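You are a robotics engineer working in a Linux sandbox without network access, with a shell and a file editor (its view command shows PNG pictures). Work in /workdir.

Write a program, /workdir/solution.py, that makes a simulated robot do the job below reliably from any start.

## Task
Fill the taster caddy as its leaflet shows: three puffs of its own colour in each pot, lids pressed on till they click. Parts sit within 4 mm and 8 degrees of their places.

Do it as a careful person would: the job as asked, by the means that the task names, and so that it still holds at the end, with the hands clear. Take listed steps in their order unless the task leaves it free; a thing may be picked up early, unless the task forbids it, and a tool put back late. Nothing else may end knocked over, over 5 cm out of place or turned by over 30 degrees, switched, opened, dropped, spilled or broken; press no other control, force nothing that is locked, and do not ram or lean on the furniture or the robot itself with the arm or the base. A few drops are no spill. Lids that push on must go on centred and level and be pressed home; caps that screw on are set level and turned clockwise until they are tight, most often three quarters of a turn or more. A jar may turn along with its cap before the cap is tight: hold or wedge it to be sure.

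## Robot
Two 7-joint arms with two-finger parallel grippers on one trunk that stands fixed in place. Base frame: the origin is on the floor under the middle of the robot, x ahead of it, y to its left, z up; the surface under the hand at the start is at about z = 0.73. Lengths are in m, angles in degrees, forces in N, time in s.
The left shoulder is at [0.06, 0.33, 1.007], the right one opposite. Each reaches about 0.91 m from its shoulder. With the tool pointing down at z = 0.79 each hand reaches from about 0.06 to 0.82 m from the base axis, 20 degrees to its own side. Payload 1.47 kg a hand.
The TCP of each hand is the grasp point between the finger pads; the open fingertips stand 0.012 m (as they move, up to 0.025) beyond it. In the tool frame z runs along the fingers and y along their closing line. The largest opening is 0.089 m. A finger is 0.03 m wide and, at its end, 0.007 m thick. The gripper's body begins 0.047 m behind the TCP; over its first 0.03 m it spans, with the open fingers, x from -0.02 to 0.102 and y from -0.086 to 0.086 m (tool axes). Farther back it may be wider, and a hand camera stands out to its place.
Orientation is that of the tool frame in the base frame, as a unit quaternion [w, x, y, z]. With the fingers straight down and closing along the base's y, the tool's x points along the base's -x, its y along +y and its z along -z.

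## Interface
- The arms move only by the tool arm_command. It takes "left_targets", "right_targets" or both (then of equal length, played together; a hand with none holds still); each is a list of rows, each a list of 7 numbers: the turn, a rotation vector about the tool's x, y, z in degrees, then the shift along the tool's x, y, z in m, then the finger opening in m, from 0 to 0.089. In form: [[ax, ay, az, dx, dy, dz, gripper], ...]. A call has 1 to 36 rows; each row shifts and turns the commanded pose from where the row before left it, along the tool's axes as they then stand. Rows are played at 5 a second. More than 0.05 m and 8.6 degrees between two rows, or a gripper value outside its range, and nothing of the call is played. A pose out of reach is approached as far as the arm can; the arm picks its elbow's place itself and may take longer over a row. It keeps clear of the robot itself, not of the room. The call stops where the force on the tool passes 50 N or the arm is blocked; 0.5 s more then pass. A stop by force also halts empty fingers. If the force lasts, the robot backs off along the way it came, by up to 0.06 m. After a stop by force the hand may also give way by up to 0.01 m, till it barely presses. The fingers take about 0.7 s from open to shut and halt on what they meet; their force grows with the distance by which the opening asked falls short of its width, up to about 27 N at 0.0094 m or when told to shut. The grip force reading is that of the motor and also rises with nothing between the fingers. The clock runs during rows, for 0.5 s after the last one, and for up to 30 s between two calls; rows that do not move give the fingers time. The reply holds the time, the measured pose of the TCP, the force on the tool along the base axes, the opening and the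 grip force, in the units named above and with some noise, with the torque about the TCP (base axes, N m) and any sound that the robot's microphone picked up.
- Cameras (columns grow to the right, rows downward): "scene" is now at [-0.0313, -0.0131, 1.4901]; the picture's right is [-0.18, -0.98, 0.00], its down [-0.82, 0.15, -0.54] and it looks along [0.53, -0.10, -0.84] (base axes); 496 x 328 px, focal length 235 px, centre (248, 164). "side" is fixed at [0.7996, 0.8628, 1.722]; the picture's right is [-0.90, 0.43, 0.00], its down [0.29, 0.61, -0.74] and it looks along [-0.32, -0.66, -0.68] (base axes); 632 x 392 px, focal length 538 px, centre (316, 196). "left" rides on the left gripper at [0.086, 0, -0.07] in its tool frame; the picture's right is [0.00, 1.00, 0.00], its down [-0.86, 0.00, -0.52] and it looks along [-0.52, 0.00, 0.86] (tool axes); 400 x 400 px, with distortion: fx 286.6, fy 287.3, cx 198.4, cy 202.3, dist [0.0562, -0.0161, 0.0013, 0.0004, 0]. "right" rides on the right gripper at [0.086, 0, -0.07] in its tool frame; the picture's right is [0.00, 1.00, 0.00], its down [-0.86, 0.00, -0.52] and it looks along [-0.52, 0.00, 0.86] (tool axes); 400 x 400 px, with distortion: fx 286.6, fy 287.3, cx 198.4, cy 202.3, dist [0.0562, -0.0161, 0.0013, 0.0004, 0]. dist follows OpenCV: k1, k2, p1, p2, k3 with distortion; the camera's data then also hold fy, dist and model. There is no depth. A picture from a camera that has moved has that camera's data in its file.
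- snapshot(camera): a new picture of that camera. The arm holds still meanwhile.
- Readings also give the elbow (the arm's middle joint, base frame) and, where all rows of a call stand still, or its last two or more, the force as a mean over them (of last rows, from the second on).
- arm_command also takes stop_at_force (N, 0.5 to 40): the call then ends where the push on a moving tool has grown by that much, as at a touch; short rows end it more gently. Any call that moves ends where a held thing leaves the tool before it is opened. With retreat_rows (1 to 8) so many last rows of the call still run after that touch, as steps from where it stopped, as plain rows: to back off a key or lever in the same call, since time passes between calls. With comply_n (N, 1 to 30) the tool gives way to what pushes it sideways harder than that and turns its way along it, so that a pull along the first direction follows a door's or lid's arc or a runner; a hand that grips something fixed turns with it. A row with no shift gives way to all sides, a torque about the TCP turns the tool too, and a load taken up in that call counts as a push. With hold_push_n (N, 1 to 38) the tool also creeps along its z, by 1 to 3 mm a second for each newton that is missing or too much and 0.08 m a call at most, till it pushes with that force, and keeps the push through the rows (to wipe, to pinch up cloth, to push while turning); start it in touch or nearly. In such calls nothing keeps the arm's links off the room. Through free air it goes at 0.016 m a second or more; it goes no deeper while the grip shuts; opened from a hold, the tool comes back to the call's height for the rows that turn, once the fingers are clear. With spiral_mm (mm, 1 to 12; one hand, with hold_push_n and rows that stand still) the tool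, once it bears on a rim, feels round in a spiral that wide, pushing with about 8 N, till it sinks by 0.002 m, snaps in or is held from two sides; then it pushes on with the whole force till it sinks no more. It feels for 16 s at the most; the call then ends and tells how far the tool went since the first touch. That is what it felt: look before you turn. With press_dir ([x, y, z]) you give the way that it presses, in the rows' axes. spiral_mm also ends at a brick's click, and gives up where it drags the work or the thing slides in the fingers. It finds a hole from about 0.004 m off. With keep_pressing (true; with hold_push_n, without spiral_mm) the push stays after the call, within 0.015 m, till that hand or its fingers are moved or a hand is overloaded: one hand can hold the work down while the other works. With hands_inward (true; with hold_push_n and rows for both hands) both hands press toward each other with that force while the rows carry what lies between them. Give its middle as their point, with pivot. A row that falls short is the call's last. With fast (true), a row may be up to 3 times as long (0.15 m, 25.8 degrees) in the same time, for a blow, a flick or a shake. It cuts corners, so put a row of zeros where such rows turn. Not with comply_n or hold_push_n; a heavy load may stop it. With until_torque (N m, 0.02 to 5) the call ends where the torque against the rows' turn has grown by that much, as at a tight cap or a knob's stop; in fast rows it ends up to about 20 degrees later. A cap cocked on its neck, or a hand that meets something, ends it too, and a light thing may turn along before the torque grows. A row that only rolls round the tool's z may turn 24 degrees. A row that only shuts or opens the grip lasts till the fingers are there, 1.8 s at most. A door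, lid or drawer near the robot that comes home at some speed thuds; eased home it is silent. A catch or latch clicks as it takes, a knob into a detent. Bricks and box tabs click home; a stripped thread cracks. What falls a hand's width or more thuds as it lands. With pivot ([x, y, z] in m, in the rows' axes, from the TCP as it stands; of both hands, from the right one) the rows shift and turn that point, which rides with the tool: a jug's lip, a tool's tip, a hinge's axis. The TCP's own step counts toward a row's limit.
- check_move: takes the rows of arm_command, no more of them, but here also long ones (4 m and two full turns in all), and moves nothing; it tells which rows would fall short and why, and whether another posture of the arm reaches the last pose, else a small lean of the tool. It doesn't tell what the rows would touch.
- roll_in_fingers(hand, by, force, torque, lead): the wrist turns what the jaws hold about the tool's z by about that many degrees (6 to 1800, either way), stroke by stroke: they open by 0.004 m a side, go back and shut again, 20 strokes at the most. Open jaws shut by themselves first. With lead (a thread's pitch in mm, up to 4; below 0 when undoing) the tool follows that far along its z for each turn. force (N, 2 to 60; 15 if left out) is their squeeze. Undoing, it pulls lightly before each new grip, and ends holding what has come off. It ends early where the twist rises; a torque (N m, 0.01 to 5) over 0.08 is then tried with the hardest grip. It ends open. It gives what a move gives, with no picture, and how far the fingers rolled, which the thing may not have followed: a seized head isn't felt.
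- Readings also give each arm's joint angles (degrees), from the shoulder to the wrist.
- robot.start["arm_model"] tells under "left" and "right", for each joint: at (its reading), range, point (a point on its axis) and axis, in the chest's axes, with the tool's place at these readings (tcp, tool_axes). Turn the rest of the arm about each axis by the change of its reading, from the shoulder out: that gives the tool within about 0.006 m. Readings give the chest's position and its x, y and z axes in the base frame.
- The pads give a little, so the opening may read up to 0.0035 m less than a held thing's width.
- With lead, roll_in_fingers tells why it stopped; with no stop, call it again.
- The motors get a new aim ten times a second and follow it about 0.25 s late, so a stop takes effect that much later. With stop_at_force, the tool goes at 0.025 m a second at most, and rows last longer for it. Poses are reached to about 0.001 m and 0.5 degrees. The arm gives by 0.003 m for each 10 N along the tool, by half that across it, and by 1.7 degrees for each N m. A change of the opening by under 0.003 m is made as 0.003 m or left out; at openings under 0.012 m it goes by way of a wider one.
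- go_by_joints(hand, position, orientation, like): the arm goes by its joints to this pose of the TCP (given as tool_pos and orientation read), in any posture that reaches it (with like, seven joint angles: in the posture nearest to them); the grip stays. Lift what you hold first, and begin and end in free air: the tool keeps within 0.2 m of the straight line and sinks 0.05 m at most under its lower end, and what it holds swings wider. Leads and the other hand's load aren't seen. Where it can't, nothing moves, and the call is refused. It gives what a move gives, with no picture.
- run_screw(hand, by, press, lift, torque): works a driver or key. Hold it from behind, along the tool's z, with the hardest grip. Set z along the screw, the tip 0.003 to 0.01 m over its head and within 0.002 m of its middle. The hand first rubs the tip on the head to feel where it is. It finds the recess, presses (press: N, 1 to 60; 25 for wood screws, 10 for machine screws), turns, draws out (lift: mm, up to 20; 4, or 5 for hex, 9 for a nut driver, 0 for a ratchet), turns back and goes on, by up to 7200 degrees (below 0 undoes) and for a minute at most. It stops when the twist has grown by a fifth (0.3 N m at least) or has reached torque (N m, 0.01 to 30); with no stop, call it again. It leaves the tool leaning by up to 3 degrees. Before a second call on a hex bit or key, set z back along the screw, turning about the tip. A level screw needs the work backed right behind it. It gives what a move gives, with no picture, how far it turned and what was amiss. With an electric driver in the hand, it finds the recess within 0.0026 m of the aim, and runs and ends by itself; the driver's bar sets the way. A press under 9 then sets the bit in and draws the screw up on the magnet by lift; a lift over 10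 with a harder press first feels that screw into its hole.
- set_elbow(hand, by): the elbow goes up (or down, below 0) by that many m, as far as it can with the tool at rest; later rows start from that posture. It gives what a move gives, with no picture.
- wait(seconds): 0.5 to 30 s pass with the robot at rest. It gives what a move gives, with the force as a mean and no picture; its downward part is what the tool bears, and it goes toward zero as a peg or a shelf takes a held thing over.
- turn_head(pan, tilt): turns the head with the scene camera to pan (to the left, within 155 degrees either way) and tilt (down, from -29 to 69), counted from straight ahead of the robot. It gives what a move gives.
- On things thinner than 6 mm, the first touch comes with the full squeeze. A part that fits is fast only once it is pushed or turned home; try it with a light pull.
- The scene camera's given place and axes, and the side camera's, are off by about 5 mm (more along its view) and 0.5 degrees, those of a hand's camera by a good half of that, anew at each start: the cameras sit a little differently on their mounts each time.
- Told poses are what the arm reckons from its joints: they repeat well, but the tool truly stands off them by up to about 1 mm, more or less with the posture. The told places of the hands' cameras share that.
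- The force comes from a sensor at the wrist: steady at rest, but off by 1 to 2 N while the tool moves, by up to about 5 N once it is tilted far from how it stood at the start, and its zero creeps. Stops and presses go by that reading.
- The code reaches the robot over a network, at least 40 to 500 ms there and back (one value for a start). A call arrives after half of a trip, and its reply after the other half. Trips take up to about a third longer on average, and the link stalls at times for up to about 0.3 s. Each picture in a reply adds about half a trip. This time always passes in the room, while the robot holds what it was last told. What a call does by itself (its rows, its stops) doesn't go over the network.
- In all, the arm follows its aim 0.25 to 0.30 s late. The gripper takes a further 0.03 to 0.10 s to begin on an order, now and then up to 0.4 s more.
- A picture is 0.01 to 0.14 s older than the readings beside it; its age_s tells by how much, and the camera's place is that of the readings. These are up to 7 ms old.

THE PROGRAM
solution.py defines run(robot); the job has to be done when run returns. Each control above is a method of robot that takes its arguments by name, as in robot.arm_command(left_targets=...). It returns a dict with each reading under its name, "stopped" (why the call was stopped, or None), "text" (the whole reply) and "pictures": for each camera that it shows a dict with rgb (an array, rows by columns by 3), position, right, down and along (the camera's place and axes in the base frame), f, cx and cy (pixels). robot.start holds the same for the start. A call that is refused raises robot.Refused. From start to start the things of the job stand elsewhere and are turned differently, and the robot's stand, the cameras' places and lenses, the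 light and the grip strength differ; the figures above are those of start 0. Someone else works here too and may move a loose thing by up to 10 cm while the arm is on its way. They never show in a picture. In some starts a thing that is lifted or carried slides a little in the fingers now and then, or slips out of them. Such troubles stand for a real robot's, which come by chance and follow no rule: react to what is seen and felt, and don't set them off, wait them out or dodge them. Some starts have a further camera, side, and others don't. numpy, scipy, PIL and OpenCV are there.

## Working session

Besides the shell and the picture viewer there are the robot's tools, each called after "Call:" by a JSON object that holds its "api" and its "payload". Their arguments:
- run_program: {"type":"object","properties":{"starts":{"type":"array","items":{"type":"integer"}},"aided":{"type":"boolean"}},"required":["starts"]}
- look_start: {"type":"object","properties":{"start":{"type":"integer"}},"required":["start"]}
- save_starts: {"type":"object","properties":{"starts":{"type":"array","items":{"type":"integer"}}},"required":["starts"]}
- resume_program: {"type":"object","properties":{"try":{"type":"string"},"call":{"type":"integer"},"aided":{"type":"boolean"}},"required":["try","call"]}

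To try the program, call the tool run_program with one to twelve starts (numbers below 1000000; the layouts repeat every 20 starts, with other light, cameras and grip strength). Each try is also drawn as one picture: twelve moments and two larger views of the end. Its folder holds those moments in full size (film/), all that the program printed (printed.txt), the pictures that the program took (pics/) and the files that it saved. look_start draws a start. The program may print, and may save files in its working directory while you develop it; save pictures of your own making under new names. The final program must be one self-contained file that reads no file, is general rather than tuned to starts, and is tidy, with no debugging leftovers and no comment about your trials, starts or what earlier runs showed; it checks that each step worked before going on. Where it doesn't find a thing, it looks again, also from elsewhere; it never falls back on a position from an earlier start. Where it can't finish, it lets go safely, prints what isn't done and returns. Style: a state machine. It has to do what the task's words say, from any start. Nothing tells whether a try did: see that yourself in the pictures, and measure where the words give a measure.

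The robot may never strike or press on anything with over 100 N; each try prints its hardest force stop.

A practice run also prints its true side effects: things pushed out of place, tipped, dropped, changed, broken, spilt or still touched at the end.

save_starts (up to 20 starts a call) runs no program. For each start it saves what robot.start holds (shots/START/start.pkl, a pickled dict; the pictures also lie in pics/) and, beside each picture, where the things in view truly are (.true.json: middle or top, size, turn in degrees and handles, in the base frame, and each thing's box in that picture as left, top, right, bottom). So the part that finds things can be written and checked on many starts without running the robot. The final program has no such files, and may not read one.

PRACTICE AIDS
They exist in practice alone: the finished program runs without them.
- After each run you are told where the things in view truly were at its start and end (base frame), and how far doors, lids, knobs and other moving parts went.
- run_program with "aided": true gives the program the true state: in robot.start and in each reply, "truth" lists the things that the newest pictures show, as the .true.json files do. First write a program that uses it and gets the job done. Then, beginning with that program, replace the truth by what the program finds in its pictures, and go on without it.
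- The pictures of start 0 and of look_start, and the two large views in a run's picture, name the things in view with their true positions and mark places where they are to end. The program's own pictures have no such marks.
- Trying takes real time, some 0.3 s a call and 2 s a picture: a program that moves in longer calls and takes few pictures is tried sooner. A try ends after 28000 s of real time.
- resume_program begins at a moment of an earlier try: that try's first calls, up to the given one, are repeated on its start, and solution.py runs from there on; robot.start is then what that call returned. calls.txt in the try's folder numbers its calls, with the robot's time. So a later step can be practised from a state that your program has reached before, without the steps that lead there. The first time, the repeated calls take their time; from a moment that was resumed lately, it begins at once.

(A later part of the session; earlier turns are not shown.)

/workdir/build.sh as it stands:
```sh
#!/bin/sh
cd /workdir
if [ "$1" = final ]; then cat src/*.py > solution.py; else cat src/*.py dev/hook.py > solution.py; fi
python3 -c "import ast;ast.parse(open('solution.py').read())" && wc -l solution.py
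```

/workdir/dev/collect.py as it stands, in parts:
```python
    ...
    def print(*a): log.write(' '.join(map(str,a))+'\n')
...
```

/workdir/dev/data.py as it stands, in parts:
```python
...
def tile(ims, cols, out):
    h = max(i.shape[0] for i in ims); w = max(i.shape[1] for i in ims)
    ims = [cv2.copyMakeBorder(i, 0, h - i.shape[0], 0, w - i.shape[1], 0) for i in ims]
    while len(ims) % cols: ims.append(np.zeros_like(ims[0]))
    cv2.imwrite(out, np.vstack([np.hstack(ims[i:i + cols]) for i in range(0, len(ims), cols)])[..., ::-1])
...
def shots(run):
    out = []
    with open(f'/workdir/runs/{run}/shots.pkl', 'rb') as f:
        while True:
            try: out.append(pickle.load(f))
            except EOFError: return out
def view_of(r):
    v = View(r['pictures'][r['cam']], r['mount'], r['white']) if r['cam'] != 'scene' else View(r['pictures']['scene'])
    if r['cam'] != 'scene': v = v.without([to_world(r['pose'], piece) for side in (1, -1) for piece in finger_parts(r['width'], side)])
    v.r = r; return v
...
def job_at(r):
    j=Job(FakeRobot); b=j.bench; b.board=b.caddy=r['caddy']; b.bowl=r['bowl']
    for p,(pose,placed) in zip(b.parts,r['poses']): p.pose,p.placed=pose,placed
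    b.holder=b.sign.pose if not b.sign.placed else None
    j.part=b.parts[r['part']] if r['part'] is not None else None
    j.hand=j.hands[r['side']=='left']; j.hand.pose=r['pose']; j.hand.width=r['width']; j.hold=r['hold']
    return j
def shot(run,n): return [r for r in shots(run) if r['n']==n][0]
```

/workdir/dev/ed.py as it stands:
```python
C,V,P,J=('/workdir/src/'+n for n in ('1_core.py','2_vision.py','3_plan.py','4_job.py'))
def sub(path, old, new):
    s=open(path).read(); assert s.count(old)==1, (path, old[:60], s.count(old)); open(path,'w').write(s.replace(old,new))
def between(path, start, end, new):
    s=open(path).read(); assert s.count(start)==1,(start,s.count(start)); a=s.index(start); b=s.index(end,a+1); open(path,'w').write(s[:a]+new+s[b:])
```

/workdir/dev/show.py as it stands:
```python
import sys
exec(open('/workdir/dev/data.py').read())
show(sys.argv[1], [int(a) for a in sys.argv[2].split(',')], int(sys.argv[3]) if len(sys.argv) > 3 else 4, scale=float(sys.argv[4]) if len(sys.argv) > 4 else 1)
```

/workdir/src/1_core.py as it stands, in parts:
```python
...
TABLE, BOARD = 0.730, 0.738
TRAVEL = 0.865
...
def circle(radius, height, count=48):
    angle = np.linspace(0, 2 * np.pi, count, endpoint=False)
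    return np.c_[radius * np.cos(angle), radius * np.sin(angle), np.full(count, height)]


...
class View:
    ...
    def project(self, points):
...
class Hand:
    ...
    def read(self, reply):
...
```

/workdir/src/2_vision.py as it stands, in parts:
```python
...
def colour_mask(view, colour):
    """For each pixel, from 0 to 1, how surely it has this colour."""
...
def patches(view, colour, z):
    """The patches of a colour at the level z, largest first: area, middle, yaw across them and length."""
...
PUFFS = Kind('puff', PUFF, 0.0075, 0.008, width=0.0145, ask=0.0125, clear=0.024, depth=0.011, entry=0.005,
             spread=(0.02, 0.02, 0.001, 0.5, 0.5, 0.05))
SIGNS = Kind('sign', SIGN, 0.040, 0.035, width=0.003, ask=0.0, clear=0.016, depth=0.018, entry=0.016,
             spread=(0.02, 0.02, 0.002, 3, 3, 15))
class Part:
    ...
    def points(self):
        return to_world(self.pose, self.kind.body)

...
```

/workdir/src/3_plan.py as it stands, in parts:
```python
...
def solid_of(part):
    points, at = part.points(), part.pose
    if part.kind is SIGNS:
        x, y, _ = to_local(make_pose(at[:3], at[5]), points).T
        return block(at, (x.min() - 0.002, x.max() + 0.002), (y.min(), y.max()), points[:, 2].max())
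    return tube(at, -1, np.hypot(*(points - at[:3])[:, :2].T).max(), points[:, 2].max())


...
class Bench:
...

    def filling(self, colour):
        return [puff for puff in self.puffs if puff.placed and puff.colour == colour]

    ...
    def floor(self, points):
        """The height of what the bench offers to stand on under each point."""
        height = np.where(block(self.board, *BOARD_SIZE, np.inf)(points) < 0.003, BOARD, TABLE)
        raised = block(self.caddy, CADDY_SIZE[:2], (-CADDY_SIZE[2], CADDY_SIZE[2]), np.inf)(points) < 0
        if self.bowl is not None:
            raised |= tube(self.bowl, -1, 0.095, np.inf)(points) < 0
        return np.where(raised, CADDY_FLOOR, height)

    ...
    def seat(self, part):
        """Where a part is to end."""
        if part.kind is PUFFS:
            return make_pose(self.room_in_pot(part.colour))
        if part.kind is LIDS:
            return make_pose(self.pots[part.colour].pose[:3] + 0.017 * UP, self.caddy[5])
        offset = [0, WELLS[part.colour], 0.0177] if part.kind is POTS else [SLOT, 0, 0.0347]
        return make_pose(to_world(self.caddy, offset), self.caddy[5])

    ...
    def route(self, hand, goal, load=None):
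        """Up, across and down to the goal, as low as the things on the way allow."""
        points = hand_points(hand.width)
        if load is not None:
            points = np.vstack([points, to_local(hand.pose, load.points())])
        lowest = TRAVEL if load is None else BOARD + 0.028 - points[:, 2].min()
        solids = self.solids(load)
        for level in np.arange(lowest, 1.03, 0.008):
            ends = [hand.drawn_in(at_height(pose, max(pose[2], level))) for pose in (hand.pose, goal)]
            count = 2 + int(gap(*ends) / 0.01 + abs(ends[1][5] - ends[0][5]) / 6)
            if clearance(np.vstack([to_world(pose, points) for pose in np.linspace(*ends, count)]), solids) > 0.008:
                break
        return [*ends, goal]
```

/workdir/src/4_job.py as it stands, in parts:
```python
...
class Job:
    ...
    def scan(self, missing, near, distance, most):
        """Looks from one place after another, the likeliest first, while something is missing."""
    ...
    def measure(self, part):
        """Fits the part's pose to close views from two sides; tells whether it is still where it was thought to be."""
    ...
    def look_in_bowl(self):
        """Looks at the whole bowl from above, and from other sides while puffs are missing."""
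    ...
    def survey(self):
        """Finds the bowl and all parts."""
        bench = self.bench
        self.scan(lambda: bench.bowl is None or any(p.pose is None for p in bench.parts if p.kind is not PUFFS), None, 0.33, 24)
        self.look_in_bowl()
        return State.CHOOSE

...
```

```bash
cd /workdir; for s in 20 28; do echo "== $s"; sed -n '/DROPPED/,$p' runs/025_start$s/log.txt | grep -v -E ' feel|recover ' | cut -c1-175 | head -48; done
```

```text
== 20
[193 273s] DROPPED a yellow puff
[193 273s] !! CARRY, a yellow puff: it slipped out of the fingers
[201 282s] locate a yellow puff -> SEARCH #43 at [0.4205 0.2392 0.7503] err [ 12.5 -38.8   0.3] tilt 0/0
[216 301s] search a yellow puff -> LOCATE #48 at [0.4086 0.2794 0.7499] err [ 0.6  1.4 -0.1] tilt 0/0
[222 308s] locate a yellow puff -> GRASP #50 at [0.4082 0.2784 0.7498] err [ 0.2  0.4 -0.2] tilt 0/0
[230 324s] !! GRASP, a yellow puff: the fingers met something
[238 332s] locate a yellow puff -> GRASP #53 at [0.4084 0.2782 0.7495] err [ 0.4  0.2 -0.5] tilt 0/0
[254 352s] grasp a yellow puff -> CARRY #54  left hand [-0. -0. 20.] w 0.0147 hold [ -0.4   0.  -22.4] [ 0.3 -0.3  0. ]
[259 358s] carry a yellow puff -> INSERT #55 at [0.4666 0.0951 0.8013] err [-47.4 -32.9 -25.7] tilt 0/2 | pot at [0.4772 0.0952 0.7604] err [ 0.2 -0.8  0.4] tilt 0/0 left hand
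[263 365s] insert a yellow puff -> CHECK #55 
[266 367s] check a yellow puff -> CHOOSE #56 IN [-12  -3  -6]t0
[272 374s] locate a yellow puff -> GRASP #58 at [0.4675 0.3192 0.7502] err [0.5 0.2 0.2] tilt 0/0
[288 394s] grasp a yellow puff -> CARRY #59  left hand [-0. -0. 20.] w 0.0147 hold [ -0.1   0.  -23. ] [0.3 0.3 0. ]
[289 397s] DROPPED a yellow puff
[289 397s] !! CARRY, a yellow puff: it slipped out of the fingers
[297 408s] locate a yellow puff -> SEARCH #61 at [0.4749 0.2106 0.7503] err [-21.1 -33.4   1.3] tilt 0/90
[303 417s] search a yellow puff -> LOCATE #63 at [0.4971 0.2441 0.75  ] err [1.1 0.1 1. ] tilt 0/90
[309 424s] locate a yellow puff -> GRASP #65 at [0.4971 0.2438 0.7493] err [ 1.1 -0.2  0.3] tilt 0/90
[323 441s] grasp a yellow puff -> CARRY #66  left hand [  0.  -0. 130.] w 0.0152 hold [ -0.   0. -22.] [ 0.2 -0.2  0. ]
[328 447s] carry a yellow puff -> INSERT #67 at [0.4818 0.1044 0.8022] err [-32.2 -21.6 -25.8] tilt 0/89 | pot at [0.477  0.0952 0.7609] err [-0.  -0.8  0.9] tilt 0/0 left han
[335 457s] insert a yellow puff -> CHECK #67 
[338 459s] check a yellow puff -> CHOOSE #68 IN [-12  -3  -6]t0 [ 4  6 -7]t90
[344 466s] locate a yellow puff -> GRASP #70 at [0.4405 0.3569 0.75  ] err [ 0.5 -0.1  0. ] tilt 0/0
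[360 485s] grasp a yellow puff -> CARRY #71  left hand [  0.   0. 110.] w 0.0145 hold [  0.7   0.  -22.7] [0.3 0.1 0. ]
[361 488s] DROPPED a yellow puff
[361 488s] !! CARRY, a yellow puff: it slipped out of the fingers
[369 496s] locate a yellow puff -> SEARCH #73 at [0.4664 0.1692 0.746 ] err [-14.6  67.2  -7. ] tilt 0/90
[375 502s] search a yellow puff -> LOCATE #75 at [0.4238 0.2255 0.75  ] err [-1.2  0.5  1. ] tilt 0/90
[381 508s] locate a yellow puff -> GRASP #77 at [0.4251 0.2247 0.75  ] err [ 0.1 -0.3  1. ] tilt 0/90
[381 508s] !! GRASP, a yellow puff: no way to grip it
[389 517s] locate a yellow puff -> GRASP #79 at [0.4251 0.2249 0.7499] err [ 0.1 -0.1  0.9] tilt 0/90
[389 517s] !! GRASP, a yellow puff: no way to grip it
[400 533s] locate a yellow puff -> GRASP #82 at [0.4253 0.2245 0.7497] err [ 0.3 -0.5  0.7] tilt 0/90
[400 533s] !! GRASP, a yellow puff: no way to grip it
[408 543s] locate a yellow puff -> GRASP #84 at [0.4262 0.2249 0.7488] err [ 1.2 -0.1 -0.2] tilt 0/90
[408 543s] !! GRASP, a yellow puff: no way to grip it
[416 552s] locate a yellow puff -> GRASP #86 at [0.4266 0.2253 0.7485] err [ 1.6  0.3 -0.5] tilt 0/90
[416 552s] !! GRASP, a yellow puff: no way to grip it
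[424 562s] locate a yellow puff -> GRASP #88 at [0.4265 0.2253 0.7484] err [ 1.5  0.3 -0.6] tilt 1/90
[424 562s] !! GRASP, a yellow puff: no way to grip it
[432 570s] locate a yellow puff -> GRASP #90 at [0.4268 0.2255 0.7482] err [ 1.8  0.5 -0.8] tilt 1/90
[432 570s] !! GRASP, a yellow puff: no way to grip it
[440 580s] locate a yellow puff -> GRASP #92 at [0.4265 0.2255 0.7482] err [ 1.5  0.5 -0.8] tilt 1/90
[440 580s] !! GRASP, a yellow puff: no way to grip it
[443 587s] !! Not in place: a yellow puff, a red puff, a red puff, a red puff, a green puff, a green puff, a green puff, the yellow lid, the red lid, the green lid, the sign
[443 587s] end 92 pictures
== 28
[232 294s] DROPPED a yellow puff
[232 294s] !! CARRY, a yellow puff: it slipped out of the fingers
[240 304s] locate a yellow puff -> GRASP #48 at [0.4568 0.2323 0.7508] err [-0.2  1.3  1.8] tilt 0/90
[245 316s] !! GRASP, a yellow puff: it is no longer there
[253 323s] locate a yellow puff -> GRASP #51 at [0.456  0.2311 0.7508] err [-1.   0.1  1.8] tilt 0/90
[257 328s] !! GRASP, a yellow puff: it is no longer there
[265 336s] locate a yellow puff -> GRASP #54 at [0.4562 0.2308 0.7508] err [-0.8 -0.2  1.8] tilt 0/90
[269 342s] !! GRASP, a yellow puff: it is no longer there
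[277 350s] locate a yellow puff -> GRASP #57 at [0.456  0.2309 0.751 ] err [-1.  -0.1  2. ] tilt 0/90
[292 371s] grasp a yellow puff -> CARRY #58  right hand [  -0.  -24. -180.] w 0.0151 hold [  2.9   0.  -22.4] [ -0. -24.   0.]
[298 381s] carry a yellow puff -> INSERT #59 at [0.4645 0.0963 0.8058] err [-57.5  18.3 -19.2] tilt 0/65 | pot at [0.4745 0.0959 0.7607] err [ 0.5 -0.1  0.7] tilt 2/0 right ha
[305 390s] insert a yellow puff -> CHECK #59 
[308 392s] check a yellow puff -> CHOOSE #60 IN [ 6 -8 -7]t90
[315 402s] locate a yellow puff -> GRASP #62 at [0.4388 0.3578 0.7505] err [-0.2 -0.2  0.5] tilt 0/0
[329 416s] grasp a yellow puff -> CARRY #63  left hand [ -0.   0. 110.] w 0.0143 hold [  0.5   0.  -22. ] [ 0.3 -0.   0. ]
[330 418s] DROPPED a yellow puff
[330 418s] !! CARRY, a yellow puff: it slipped out of the fingers
[341 430s] locate a yellow puff -> SEARCH #66 at [0.4737 0.3311 0.7502] err [ 0.7 -0.9  1.2] tilt 0/90
[347 436s] search a yellow puff -> LOCATE #68 at [0.4726 0.3314 0.75  ] err [-0.4 -0.6  1. ] tilt 0/90
[353 441s] locate a yellow puff -> GRASP #70 at [0.4714 0.331  0.7499] err [-1.6 -1.   0.9] tilt 0/90
[357 449s] !! GRASP, a yellow puff: it is no longer there
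[365 456s] locate a yellow puff -> SEARCH #73 at [0.4714 0.331  0.7499] err [-1.6 -1.   0.9] tilt 0/90
[371 464s] search a yellow puff -> LOCATE #75 at [0.4727 0.3315 0.75  ] err [-0.3 -0.5  1. ] tilt 0/90
[377 470s] locate a yellow puff -> GRASP #77 at [0.4716 0.3307 0.7502] err [-1.4 -1.3  1.2] tilt 0/90
[381 477s] !! GRASP, a yellow puff: it is no longer there
[389 485s] locate a yellow puff -> SEARCH #80 at [0.4716 0.3307 0.7502] err [-1.4 -1.3  1.2] tilt 0/90
[395 493s] search a yellow puff -> LOCATE #82 at [0.4654 0.3183 0.7501] err [0.4 0.3 0.1] tilt 0/0
[401 499s] locate a yellow puff -> GRASP #84 at [0.4653 0.3182 0.7497] err [ 0.3  0.2 -0.3] tilt 0/0
[414 517s] grasp a yellow puff -> CARRY #85  left hand [-21.  12. 240.] w 0.0164 hold [ -2.5   0.  -24. ] [-0.4 23.8  0. ]
[419 526s] carry a yellow puff -> INSERT #86 at [0.4642 0.0967 0.8041] err [-35.8 -21.3 -26.9] tilt 0/82 | pot at [0.4742 0.0962 0.7603] err [0.2 0.2 0.3] tilt 2/0 left hand [
[423 533s] insert a yellow puff -> CHECK #86 
[426 535s] check a yellow puff -> CHOOSE #87 IN [-22  -9  25]t90 [  6 -10  -7]t90 [ 0 10 -7]t90
[432 541s] locate a yellow puff -> SEARCH #89 at [0.4723 0.3317 0.75  ] err [ -0.7 225.7  -3. ] tilt 0/90
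[468 578s] search a yellow puff -> LOCATE #101 at [0.4233 0.0576 0.75  ] err [-27.7 -29.4 -35. ] tilt 0/90
[474 583s] locate a yellow puff -> SEARCH #103 at [0.4233 0.0576 0.75  ] err [-27.7 -29.4 -35. ] tilt 0/90
[477 587s] search a yellow puff -> LOCATE #104 at [0.4238 0.0579 0.75  ] err [-27.2 -29.1 -35. ] tilt 0/90
[483 592s] locate a yellow puff -> SEARCH #106 at [0.4238 0.0579 0.75  ] err [-27.2 -29.1 -35. ] tilt 0/90
[486 596s] search a yellow puff -> LOCATE #107 at [0.4237 0.0578 0.75  ] err [-27.3 -29.2 -35. ] tilt 0/90
[492 601s] locate a yellow puff -> SEARCH #109 at [0.4237 0.0578 0.75  ] err [-27.3 -29.2 -35. ] tilt 0/90
[520 633s] search a yellow puff -> LOCATE #118 at [ 0.5674 -0.2599  0.7499] err [  88.4 -345.9   -3.1] tilt 0/90
[526 639s] locate a yellow puff -> SEARCH #120 at [ 0.5674 -0.2599  0.7499] err [  88.4 -345.9   -3.1] tilt 0/90
[600 721s] search a yellow puff -> LOCATE #144 at [ 0.5638 -0.2662  0.7501] err [  84.8 -352.2   -2.9] tilt 0/90
[609 729s] locate a yellow puff -> SEARCH #147 at [ 0.5643 -0.2654  0.7501] err [  85.3 -351.4   -2.9] tilt 0/90
[648 769s] search a yellow puff -> LOCATE #160 at [ 0.5647 -0.1984  0.75  ] err [  85.7 -284.4   -3. ] tilt 0/90
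[654 774s] locate a yellow puff -> SEARCH #162 at [ 0.5647 -0.1984  0.75  ] err [  85.7 -284.4   -3. ] tilt 0/90
[657 776s] search a yellow puff -> LOCATE #163 at [ 0.5661 -0.2593  0.75  ] err [  87.1 -345.3   -3. ] tilt 0/90
[663 782s] locate a yellow puff -> SEARCH #165 at [ 0.5661 -0.2593  0.75  ] err [  87.1 -345.3   -3. ] tilt 0/90
[669 786s] search a yellow puff -> LOCATE #167 at [ 0.5721 -0.1982  0.7502] err [  93.1 -284.2   -2.8] tilt 0/90
```

```bash
cd /workdir; grep -E 'MOVED|stopped|heard|   check' runs/025_start28/log.txt | cut -c1-170 | head; for s in 21 23; do echo "== $s"; sed -n '/DROPPED/,$p' runs/025_start$s/log.txt | grep -v -E ' feel|recover |slipped|insert |carry ' | cut -c1-135 | awk '!seen[substr($0, index($0,"]")+2, 60)]++' | head -34; done
```

```text
[129 168s]    MOVED seaweed pot [0.349, -0.369, 0.756] -> [0.344, -0.368, 0.756] tilt 0
[129 168s]    MOVED taster sign [0.574, -0.23, 0.773] -> [0.57, -0.225, 0.78] tilt 14
[129 168s]    MOVED red pot lid [0.47, -0.221, 0.743] -> [0.465, -0.22, 0.743] tilt 0
[129 168s]    MOVED green pot lid [0.483, -0.345, 0.743] -> [0.478, -0.344, 0.743] tilt 0
[139 181s]    MOVED chilli pot [0.481, 0.018, 0.784] -> [0.64, -0.303, 0.753] tilt 16
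[139 181s]    MOVED taster sign [0.57, -0.225, 0.78] -> [0.608, -0.248, 0.74] tilt 92
== 21
[188 299s] DROPPED a yellow puff
[196 308s] locate a yellow puff -> GRASP #41 at [0.616  0.2189 0.7496] err [-1.  -0.1 -0.4] tilt 0/0
[212 330s] grasp a yellow puff -> CARRY #42  left hand [ 0.  0. 60.] w 0.0148 hold [  0.5   0.  -22.7] [-0.1  0.3  0. ]
[227 351s] check a yellow puff -> CHOOSE #44 IN [-10   1  -6]t0
[233 359s] locate a yellow puff -> GRASP #46 at [0.5893 0.2564 0.7496] err [-0.7 -0.6 -0.4] tilt 0/0
[249 380s] grasp a yellow puff -> CARRY #47  left hand [ -0.   0. 110.] w 0.0145 hold [  0.1   0.  -22.7] [ 0.  -0.2  0. ]
[258 397s] locate a yellow puff -> GRASP #49 at [0.6024 0.1734 0.7495] err [-0.6 -0.6 -0.5] tilt 0/0
[258 397s] !! GRASP, a yellow puff: no way to grip it
[266 407s] locate a yellow puff -> GRASP #51 at [0.6028 0.1737 0.7487] err [-0.2 -0.3 -1.3] tilt 0/0
[282 435s] grasp a yellow puff -> CARRY #52  right hand [   0.  -18. -180.] w 0.0148 hold [  3.1   0.  -24.6] [  0.  -18.4   0. ]
[295 456s] check a yellow puff -> CHOOSE #54 IN [ 5 12 -6]t0 [-8 -8 -6]t0
[302 469s] locate a yellow puff -> GRASP #56 at [0.5485 0.2051 0.7492] err [-0.5  0.1 -0.8] tilt 0/0
[316 490s] grasp a yellow puff -> CARRY #57  left hand [ -0.   0. 170.] w 0.0145 hold [ -0.1   0.  -22.8] [-0.3  0.5  0. ]
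[325 504s] locate a yellow puff -> SEARCH #59 at [0.6035 0.0642 0.746 ] err [-27.5  57.2  -8. ] tilt 0/0
[328 508s] search a yellow puff -> LOCATE #60 at [0.6063 0.2447 0.75  ] err [-2.7  0.7  1. ] tilt 0/90
[337 520s] locate a yellow puff -> GRASP #63 at [0.6074 0.2442 0.7498] err [-1.6  0.2  0.8] tilt 0/90
[347 538s] grasp a yellow puff -> CARRY #64  left hand [-0. -0. 30.] w 0.0139 hold [  0.7   0.  -22.5] [0.5 0.3 0. ]
[362 558s] check a yellow puff -> CHOOSE #66 IN [ 5 12 -6]t0 [10 -2 -7]t90 [-10  -7  -6]t0
[368 566s] locate a red puff -> GRASP #68 at [0.6218 0.1727 0.7496] err [-0.2 -0.3 -0.4] tilt 0/0
[384 587s] grasp a red puff -> CARRY #69  left hand [ -0.   0. 120.] w 0.0148 hold [  0.4   0.  -21.9] [-0.1 -0.1  0. ]
[385 590s] DROPPED a red puff
[393 605s] locate a red puff -> SEARCH #71 at [0.6182 0.0273 0.7503] err [  28.2 -130.7    1.3] tilt 0/90
[396 609s] search a red puff -> LOCATE #72 at [0.5895 0.1568 0.7501] err [-0.5 -1.2  1.1] tilt 0/90
[405 622s] locate a red puff -> SEARCH #75 at [0.5896 0.1581 0.7503] err [-0.4  0.1  1.3] tilt 0/90
[417 644s] search a red puff -> LOCATE #79 at [0.556  0.1464 0.75  ] err [-0.  -0.6 -0. ] tilt 0/0
[423 652s] locate a red puff -> GRASP #81 at [0.5554 0.1463 0.7496] err [-0.6 -0.7 -0.4] tilt 0/0
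[436 674s] grasp a red puff -> CARRY #82  left hand [-16.  18. 220.] w 0.0145 hold [ -3.6   0.  -23.8] [-0.2 24.1  0. ]
[448 696s] check a red puff -> CHOOSE #84 IN [ 5  0 -7]t90
[454 704s] locate a red puff -> GRASP #86 at [0.5782 0.1909 0.75  ] err [-0.8 -1.1 -0. ] tilt 0/0
[470 728s] grasp a red puff -> CARRY #87  left hand [  0.  -1. 100.] w 0.0148 hold [ -0.5   0.  -22.6] [0.7 0.3 0. ]
[479 740s] locate a red puff -> SEARCH #89 at [0.6031 0.0184 0.7503] err [-27.9  99.4  -2.7] tilt 0/90
[575 905s] search a red puff -> GIVEN_UP #119 
[576 913s] !! Not in place: a red puff, a red puff, a green puff, a green puff, a green puff, the yellow lid, the red lid, the green li
[576 913s] end 119 pictures
== 23
[200 276s] DROPPED a yellow puff
[208 286s] locate a yellow puff -> GRASP #45 at [0.4454 0.3473 0.7503] err [-0.6  0.3  0.3] tilt 0/0
[224 304s] grasp a yellow puff -> CARRY #46  left hand [  0.   0. 180.] w 0.0148 hold [  0.2   0.  -22.6] [-0.2  0.2  0. ]
[239 323s] check a yellow puff -> CHOOSE #48 IN [-12  -1  -6]t0
[245 329s] locate a yellow puff -> GRASP #50 at [0.4391 0.4569 0.75  ] err [-0.9 -0.1 -0. ] tilt 0/0
[261 346s] grasp a yellow puff -> CARRY #51  left hand [ -1.  -0. 110.] w 0.0144 hold [ -0.    0.  -21.4] [ 0.5 -0.4  0. ]
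[270 356s] locate a yellow puff -> GRASP #53 at [0.4415 0.4576 0.7502] err [-0.5 -0.4  0.2] tilt 0/0
[283 371s] grasp a yellow puff -> CARRY #54  left hand [ -0.   0. 100.] w 0.0144 hold [ -0.1   0.  -22.2] [0.1 0.  0. ]
[295 385s] check a yellow puff -> CHOOSE #56 IN [ 7  7 -6]t0 [-12  -1  -6]t0
[301 391s] locate a yellow puff -> GRASP #58 at [0.3989 0.405  0.7506] err [-0.1  0.   0.6] tilt 0/0
[315 407s] grasp a yellow puff -> CARRY #59  left hand [  0.  -0. 170.] w 0.0144 hold [  0.4   0.  -22. ] [ 0.  -0.2  0. ]
[324 419s] locate a yellow puff -> SEARCH #61 at [0.457  0.243  0.7503] err [-26.   39.   -3.7] tilt 0/0
[342 436s] search a yellow puff -> LOCATE #67 at [0.3911 0.3475 0.7501] err [ 0.1 -0.5  1.1] tilt 0/90
[351 445s] locate a yellow puff -> GRASP #70 at [0.3908 0.3477 0.7497] err [-0.2 -0.3  0.7] tilt 0/90
[351 445s] !! GRASP, a yellow puff: no way to grip it
[359 453s] locate a yellow puff -> SEARCH #72 at [0.3908 0.3477 0.7497] err [-0.2 -0.3  0.7] tilt 0/90
[371 471s] search a yellow puff -> LOCATE #76 at [0.3909 0.3475 0.75  ] err [-0.1 -0.5  1. ] tilt 0/90
[377 477s] locate a yellow puff -> GRASP #78 at [0.3906 0.348  0.7497] err [-0.4 -0.   0.7] tilt 0/90
[388 490s] locate a yellow puff -> GRASP #81 at [0.3907 0.3479 0.7496] err [-0.3 -0.1  0.6] tilt 0/90
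[396 498s] locate a yellow puff -> GRASP #83 at [0.3905 0.3481 0.7494] err [-0.5  0.1  0.4] tilt 0/90
[404 506s] locate a yellow puff -> GRASP #85 at [0.3905 0.3478 0.7491] err [-0.5 -0.2  0.1] tilt 0/90
[412 514s] locate a yellow puff -> GRASP #87 at [0.3904 0.3477 0.7488] err [-0.6 -0.3 -0.2] tilt 0/90
[420 522s] locate a yellow puff -> GRASP #89 at [0.3903 0.3479 0.7489] err [-0.7 -0.1 -0.1] tilt 0/90
[423 529s] !! Not in place: a yellow puff, a red puff, a red puff, a red puff, a green puff, a green puff, a green puff, the yellow lid
[423 529s] end 89 pictures
```

```bash
cd /workdir; awk -F'[][ ]' '$2>=95 && $2<=175' runs/025_start28/log.txt | cut -c1-200; awk '$1>=108 && $1<=130' runs/025_start28/joints.txt | cut -c1-170
```

```text
[95 124s]    inhand [ 1.2  0.  -1.9] [0.  0.9]
[95 124s] carry the yellow pot -> INSERT #26 at [0.4767 0.0957 0.7834] err [-0.3 -0.3  0.4] tilt 0/1 left hand [ 0. -0. 40.] w 0.0484 hold [ -0.4   0.  -27.5] [-0.  0.  0.]
[100 131s]    feel [-0.2 -0.2  2.1] f [0.  0.3 0.3]
[102 134s] insert the yellow pot -> CHECK #26 
[102 134s] check the yellow pot -> LOCATE #26 at [0.4761 0.0956 0.76  ] err [ -0.9  -0.4 -23. ] tilt 0/1
[108 139s] locate the yellow pot -> CHOOSE #28 at [0.4766 0.0955 0.7608] err [0.6 0.5 0.8] tilt 2/0
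[115 150s] locate the red pot -> GRASP #30 at [ 0.6363 -0.2932  0.7533] err [ 0.3 -1.2  0.3] tilt 16/15
[121 159s]    feel [ 0.2 -0.  -0.7] f [-0.2  0.6 -0.6]
[126 164s] grasp the red pot -> CARRY #30  right hand [  1.  16. -70.] w 0.0484 hold [  0.    0.  -27.2] [-0.  -0.2  0. ]
[129 168s]    MOVED seaweed pot [0.349, -0.369, 0.756] -> [0.344, -0.368, 0.756] tilt 0
[129 168s]    MOVED taster sign [0.574, -0.23, 0.773] -> [0.57, -0.225, 0.78] tilt 14
[129 168s]    MOVED red pot lid [0.47, -0.221, 0.743] -> [0.465, -0.22, 0.743] tilt 0
[129 168s]    MOVED green pot lid [0.483, -0.345, 0.743] -> [0.478, -0.344, 0.743] tilt 0
[129 168s] !! CARRY, the red pot: it is not seen in the fingers
[129 168s] recover the red pot -> CARRY #31 
[130 168s] !! CARRY, the red pot: it is not seen in the fingers
[130 168s] recover the red pot -> PUT_BACK #32 
[134 176s]    feel [0.4 0.5 6.3] f [-0.4  0.4  0.2]
[136 179s] put_back the red pot -> LOCATE #32 
[139 181s]    MOVED chilli pot [0.481, 0.018, 0.784] -> [0.64, -0.303, 0.753] tilt 16
[139 181s]    MOVED taster sign [0.57, -0.225, 0.78] -> [0.608, -0.248, 0.74] tilt 92
[142 185s] locate the red pot -> GRASP #34 at [ 0.6398 -0.3042  0.7537] err [-0.2 -1.2  0.7] tilt 16/16
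[150 195s]    feel [-0.3  0.1  0.5] f [-0.3  0.2 -0.7]
[157 202s] grasp the red pot -> CARRY #34  right hand [ 15.   2. -70.] w 0.0491 hold [ -0.2   0.  -27.2] [0.  0.2 0. ]
[160 206s]    inhand [ 1.5  0.1 -2.2] [-0.1  0.2]
[160 206s] carry the red pot -> INSERT #35 at [0.4741 0.0204 0.7845] err [ 0.1 -0.6  0.5] tilt 0/1 right hand [  0.  -0. -40.] w 0.0491 hold [ -0.2   0.  -27.2] [0.  0.2 0. ]
[165 214s]    feel [0.3 0.2 2.6] f [-0.6  0.3 -0.1]
[167 216s] insert the red pot -> CHECK #35 
[167 216s] check the red pot -> LOCATE #35 at [0.4731 0.0203 0.7601] err [ -0.9  -0.7 -23.9] tilt 0/1
[173 222s] locate the red pot -> CHOOSE #37 at [0.4735 0.0211 0.7601] err [0.5 0.1 0.1] tilt 1/0
109 a left [0.3402, 0.4704, 0.9999] [0.3, -35.4, -21.8, 140.7, -13.2, 72.8, -144.1] 0.0608 0.0 [0.2, 0.1, 0.0]
111 a right [0.6028, -0.2589, 0.8484] [32.2, 19.0, -21.9, 118.5, -12.6, 34.9, -113.3] 0.0889 0.0 [-0.4, 0.4, -0.4]
114 a right [0.6466, -0.2474, 0.8484] [34.1, 39.8, -27.9, 85.4, 2.3, 65.8, -65.4] 0.0889 0.0 [-0.7, -0.1, -0.4]
116 a right [0.6466, -0.2475, 0.8486] [34.1, 39.7, -27.9, 85.4, 2.3, 65.8, -65.4] 0.0608 0.1 [-0.5, -0.1, -0.6]
118 a right [0.6434, -0.2936, 0.828] [14.2, 44.9, -16.6, 74.7, 12.7, 78.0, -113.7] 0.0608 0.1 [-0.4, 0.3, -0.4]
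119 a right [0.6439, -0.2933, 0.7999] [13.8, 47.0, -15.9, 75.8, 13.0, 74.7, -113.9] 0.0608 0.1 [-0.4, 0.4, -0.3]
120 a right [0.6435, -0.2933, 0.7995] [13.9, 47.0, -15.9, 76.0, 13.0, 74.6, -113.9] 0.0608 0.1 [-0.2, -0.2, -0.7]
121 a right [0.6438, -0.2934, 0.7786] [13.9, 48.8, -15.5, 76.5, 12.7, 72.3, -114.0] 0.0608 0.0 [-0.2, 0.6, -0.6]
122 a right [0.6438, -0.2933, 0.7786] [13.5, 48.7, -15.3, 76.5, 13.2, 72.3, -114.0] 0.0608 0.0 [-0.5, 0.4, -0.8]
123 a right [0.6438, -0.2934, 0.7794] [13.6, 48.6, -15.4, 76.5, 13.2, 72.4, -114.0] 0.0608 0.1 [-0.6, 0.4, -1.0]
124 a right [0.6436, -0.2935, 0.7795] [13.6, 48.5, -15.4, 76.6, 13.2, 72.3, -114.0] 0.0484 7.2 [-0.3, 0.5, -0.8]
125 a right [0.6436, -0.2935, 0.7795] [13.6, 48.5, -15.4, 76.6, 13.2, 72.4, -114.0] 0.0484 7.7 [-0.5, 0.5, -0.7]
126 a right [0.6427, -0.2939, 0.8048] [13.5, 46.3, -15.4, 76.1, 12.5, 75.0, -113.6] 0.0484 7.7 [-0.5, 0.3, -0.7]
128 a right [0.4765, 0.0206, 0.8102] [45.1, 25.6, -5.4, 110.4, 3.4, 44.0, -101.6] 0.0484 7.8 [-0.3, 0.5, -0.4]
```

```bash
cd /workdir; python3 - <<'E'
exec(open('dev/data.py').read())
for n in (30,31):
    r=shot('025_start28',n); j=job_at(r); print(n, 'sign', j.bench.sign.pose, 'pot', j.part.pose, 'hand', r['pose'], 'hold', r['hold'])
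    print([ (a['name'],a['centre']) for a in r['truth'] if 'puff' not in a['name']])
E
grep -n -E 'survey|calibrate' runs/025_start28/log.txt | cut -c1-200; python3 dev/show.py 025_start28 29,30,31,33 4 0.9
```

```text
30 sign [ 0.23678699  0.18694426  0.773       0.          0.         -9.00357056] pot [ 0.63493637 -0.2920027   0.75638267  0.09344229 12.68777449  0.00000024] hand [   0.6466       -0.2474        0.8484      -16.4984547     4.28521476 -104.8698799 ] hold None
[('cheese pot', [0.476, 0.095, 0.76]), ('chilli pot', [0.636, -0.292, 0.753]), ('seaweed pot', [0.349, -0.369, 0.756]), ('taster sign', [0.574, -0.23, 0.773]), ('yellow pot lid', [0.313, 0.002, 0.743]), ('red pot lid', [0.47, -0.221, 0.743]), ('green pot lid', [0.483, -0.345, 0.743])]
31 sign [ 0.23678699  0.18694426  0.773       0.          0.         -9.00357056] pot [  0.47659063   0.02068144   0.78301997   0.03034158  -0.35184493 -40.6029883 ] hand [  0.4765       0.0206       0.8102       0.17516588  -0.18696581 -40.60249997] hold [ 0.00000255  0.         -0.02718031 -0.00265096 -0.21943532  0.        ]
[('cheese pot', [0.474, 0.096, 0.76]), ('chilli pot', [0.481, 0.018, 0.784]), ('seaweed pot', [0.344, -0.368, 0.756]), ('taster sign', [0.57, -0.225, 0.78]), ('yellow pot lid', [0.31, 0.004, 0.743]), ('red pot lid', [0.465, -0.22, 0.743]), ('green pot lid', [0.478, -0.344, 0.743])]
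2:[35 50s] calibrate  -> SURVEY #11 
3:[72 98s] survey  -> CHOOSE #22  bowl [-17. 276.] pics 22
```

View /tmp/v/m.png

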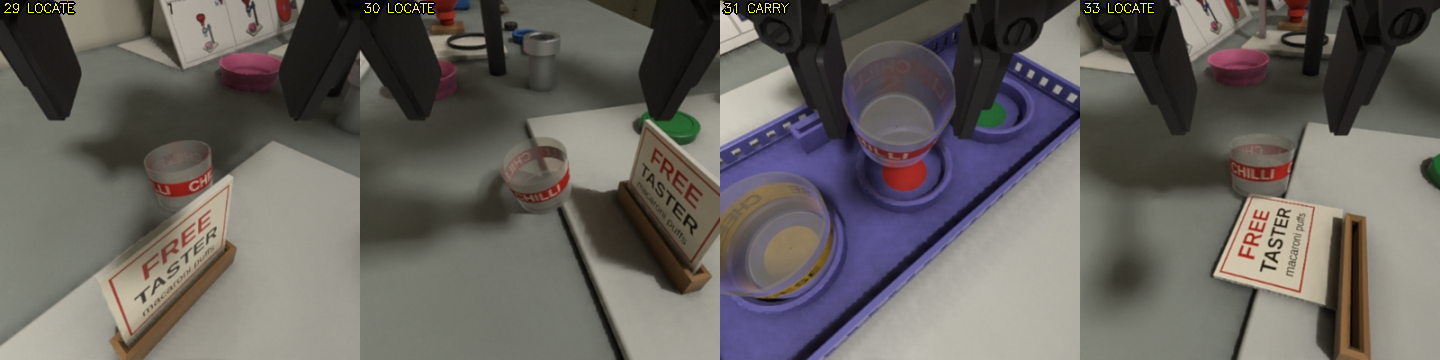

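```bash
cd /workdir; cat > /tmp/t2.py <<'E'
exec(open('/workdir/dev/data.py').read())
S=shots('025_start28'); first=[r['n'] for r in S if r['poses'][-1][0] is not None][0]-1
r=[r for r in S if r['n']==first][0]; v=view_of(r); print(first, r['side'])
print([(round(a,5),m.round(3),round(y),round(l,3)) for a,m,y,l in patches(v,'wood',BOARD+0.006)][:6])
im=np.clip(v.rgb,0,255).astype(np.uint8); p=v.project(np.array([0.2368,0.1869,0.744])); cv2.circle(im,tuple(p.round().astype(int).tolist()),25,(0,255,255),1)
m=np.uint8(255*colour_mask(v,'wood')*v.free)
tile([im[::-1,::-1].copy(),np.dstack([m]*3)[::-1,::-1].copy()],2,'/tmp/v/m.png')
E
python3 /tmp/t2.py
```

```text
17 left
[(0.00779, array([0.455, 0.627, 0.744]), -26, 0.305), (0.00675, array([0.597, 1.475, 0.744]), 59, 0.137), (0.0028, array([0.586, 1.022, 0.744]), -18, 0.208), (0.00081, array([0.237, 0.187, 0.744]), -9, 0.094), (0.00073, array([0.674, 1.035, 0.744]), -31, 0.087), (0.00069, array([0.376, 0.576, 0.744]), -11, 0.082)]
```

View /tmp/v/m.png

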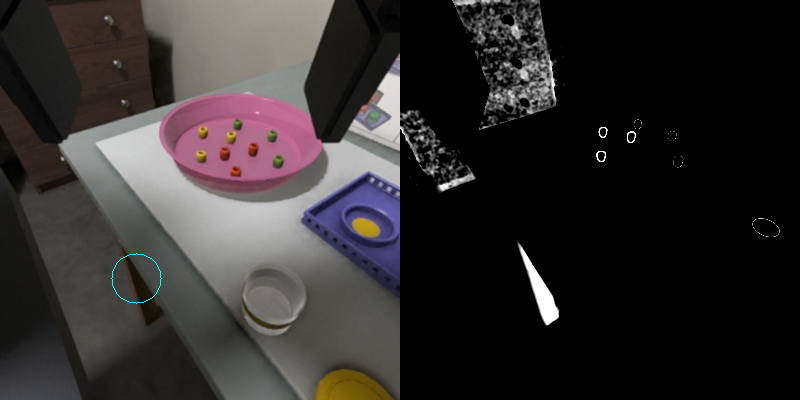

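```bash
cd /workdir; python3 - <<'E'
exec(open('dev/ed.py').read())
sub(J,'''        if part.kind is PUFFS:
            allowed &= np.linalg.norm(centres - view.at, axis=1) < 0.32
''','''        if part.kind is SIGNS:
            allowed &= bench.floor(centres) >= BOARD
        if part.kind is PUFFS:
            allowed &= np.linalg.norm(centres - view.at, axis=1) < 0.32
''')
sub(J,'''        """Finds the bowl and all parts."""
        bench = self.bench
        self.scan(lambda: bench.bowl is None or any(p.pose is None for p in bench.parts if p.kind is not PUFFS), None, 0.33, 24)
        self.look_in_bowl()
''','''        """Finds the bowl and all parts, and makes sure of the sign, which stands in the way of the others."""
        bench = self.bench
        for _ in range(3):
            bench.sign.pose = None
            self.scan(lambda: not bench.all_known(), None, 0.33, 24)
            if bench.sign.pose is not None and self.measure(bench.sign):
                break
        self.look_in_bowl()
''')
sub(P,'''    def filling(self, colour):''','''    def all_known(self):
        """Whether all that stands on the bench has been found."""
        return self.bowl is not None and all(part.pose is not None for part in self.parts if part.kind is not PUFFS)

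    def filling(self, colour):''')
sub(P,'''        lowest = TRAVEL if load is None else BOARD + 0.028 - points[:, 2].min()''','''        lowest = TRAVEL if load is None else BOARD + (0.028 if self.all_known() else 0.09) - points[:, 2].min()''')
E
for d in runs/0{18,19,20,21,22,23,25}_* runs/01[0-7]_*; do [ -f $d/log.txt ] || continue; awk -v d=$(basename $d) '/DROPPED/{drop=1} / grasp .*-> (CARRY|STAND)/{n++; if($0~/puff/)p++} /slipped|left the tool/{ if(!drop) print d, "lift", n, "puffs", p+0, substr($0,1,90); drop=0} END{ if (d ~ /start(3|13|17)$/) print "  total", d, n, p+0}' $d/log.txt; done | head -50
```

```text
018_start0 lift 4 puffs 1 [257 355s]    stopped stopped in row 2 (left hand): the held thing left the tool; the comm
018_start0 lift 10 puffs 7 [504 672s]    stopped stopped in row 2 (left hand): the held thing left the tool; the comm
018_start3 lift 6 puffs 3 [331 436s]    stopped stopped in row 2 (left hand): the held thing left the tool; the comm
  total 018_start3 7 4
019_start3 lift 15 puffs 9 [682 856s] !! GRASP, the sign: it slipped out of the fingers
019_start3 lift 15 puffs 9 [699 880s]    stopped stopped in row 2 (right hand): the held thing left the tool; the com
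019_start3 lift 15 puffs 9 [699 880s] !! GRASP, the sign: it slipped out of the fingers
  total 019_start3 16 9
  total 020_start3  0
  total 021_start3  0
022_start6 lift 14 puffs 9 [604 728s]    stopped stopped in row 2 (left hand): the held thing left the tool; the comm
023_start12 lift 13 puffs 9 [557 638s]    stopped stopped in row 2 (left hand): the held thing left the tool; the comm
  total 023_start13 18 9
023_start17 lift 2 puffs 0 [122 165s]    stopped stopped in row 13 (right hand): the held thing left the tool; the co
023_start17 lift 2 puffs 0 [122 165s] !! CARRY, the red pot: it slipped out of the fingers
  total 023_start17 2 0
  total 010_start3 4 1
  total 011_start3  0
  total 012_start3  0
013_start3 lift  puffs 0    STOP stopped in row 2 (left hand): the held thing left the tool; the commanded pose is 
013_start3 lift  puffs 0    STOP stopped in row 6 (left hand): the held thing left the tool; the commanded pose is 
  total 013_start3  0
  total 014_start3  0
015_start0 lift 1 puffs 0 [115 162s] !! GRASP, the red pot: it slipped out of the fingers
  total 015_start3 11 8
  total 016_start3  0
  total 017_start3  0
```

```bash
cd /workdir; grep -E 'inhand|!!|MOVED|stopped' runs/023_start13/log.txt runs/019_start3/log.txt runs/018_start3/log.txt | cut -c10-170 | head -40; grep -c . runs/02[2-3]_start3/log.txt 2>/dev/null
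```

```text
start13/log.txt:[87 102s]    inhand [ 1.  -0.  -1.6] [0.  1.1]
start13/log.txt:[123 144s]    inhand [ 1.6  0.  -1.4] [-0.4  0.3]
start13/log.txt:[161 184s]    inhand [ 2.3 -0.2 -2.6] [ 0.3 -0.2]
start13/log.txt:[515 552s]    inhand [-0.1  0.2  0.1] [-0.1 -0.9]
start13/log.txt:[568 606s]    inhand [-0.4  0.   0.2] [-0.3 -0.1]
start13/log.txt:[616 657s]    inhand [ 0.7  0.  -0. ] [-0.3 -1.6]
start13/log.txt:[728 787s]    MOVED cheese pot [0.426, 0.046, 0.76] -> [0.425, 0.056, 0.76] tilt 0
start13/log.txt:[728 787s]    MOVED chilli pot [0.426, -0.029, 0.76] -> [0.426, -0.019, 0.76] tilt 0
start13/log.txt:[728 787s]    MOVED seaweed pot [0.425, -0.107, 0.76] -> [0.428, -0.094, 0.76] tilt 0
start13/log.txt:[728 787s]    MOVED yellow pot lid [0.426, 0.046, 0.775] -> [0.425, 0.056, 0.775] tilt 0
start13/log.txt:[728 787s]    MOVED red pot lid [0.426, -0.029, 0.775] -> [0.426, -0.019, 0.775] tilt 0
start13/log.txt:[728 787s]    MOVED green pot lid [0.425, -0.107, 0.775] -> [0.428, -0.094, 0.775] tilt 0
start13/log.txt:[779 838s] !! INSERT, the sign: it does not go in
start13/log.txt:[834 891s] !! INSERT, the sign: it does not go in
start13/log.txt:[878 936s] !! PUT_BACK, the sign: it does not go in
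start13/log.txt:[920 979s] !! INSERT, the sign: it does not go in
start13/log.txt:[970 1029s] !! PUT_BACK, the sign: it does not go in
start13/log.txt:[1019 1077s] !! INSERT, the sign: it does not go in
start13/log.txt:[1067 1125s] !! PUT_BACK, the sign: it does not go in
start13/log.txt:[1124 1180s] !! INSERT, the sign: it does not go in
start13/log.txt:[1165 1222s] !! PUT_BACK, the sign: it does not go in
start13/log.txt:[1211 1268s] !! INSERT, the sign: it does not go in
start13/log.txt:[1254 1312s] !! PUT_BACK, the sign: it does not go in
start13/log.txt:[1298 1357s] !! PUT_BACK, the sign: it does not go in
start13/log.txt:[1344 1403s] !! PUT_BACK, the sign: it does not go in
start13/log.txt:[1392 1451s] !! PUT_BACK, the sign: it does not go in
start13/log.txt:[1438 1498s] !! PUT_BACK, the sign: it does not go in
start13/log.txt:[1490 1549s] !! PUT_BACK, the sign: it does not go in
start13/log.txt:[1542 1601s] !! PUT_BACK, the sign: it does not go in
start13/log.txt:[1590 1648s] !! PUT_BACK, the sign: it does not go in
start13/log.txt:[1634 1694s] !! PUT_BACK, the sign: it does not go in
start13/log.txt:[1678 1738s] !! PUT_BACK, the sign: it does not go in
start13/log.txt:[1682 1745s] !! Not in place: the sign
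start3/log.txt:[97 138s]    inhand [ 1.  -0.2 -2.2] [0.4 0.2]
start3/log.txt:[137 202s]    inhand [-0.2 -0.1 -0.9] [0.1 1.9]
start3/log.txt:[171 243s]    inhand [ 0.1 -0.2 -2.2] [ 0.3 -0.8]
start3/log.txt:[532 664s]    inhand [-1.3  0.   0.7] [0.  0.4]
start3/log.txt:[584 739s]    inhand [-0.8 -0.2  0.3] [ 0.5 -0. ]
start3/log.txt:[635 800s]    inhand [-0.  -0.4 -0.1] [-0.3 -1.8]
start3/log.txt:[682 856s] !! GRASP, the sign: it slipped out of the fingers
```

```bash
cd /workdir; ./build.sh
```

```text
1622 solution.py
```

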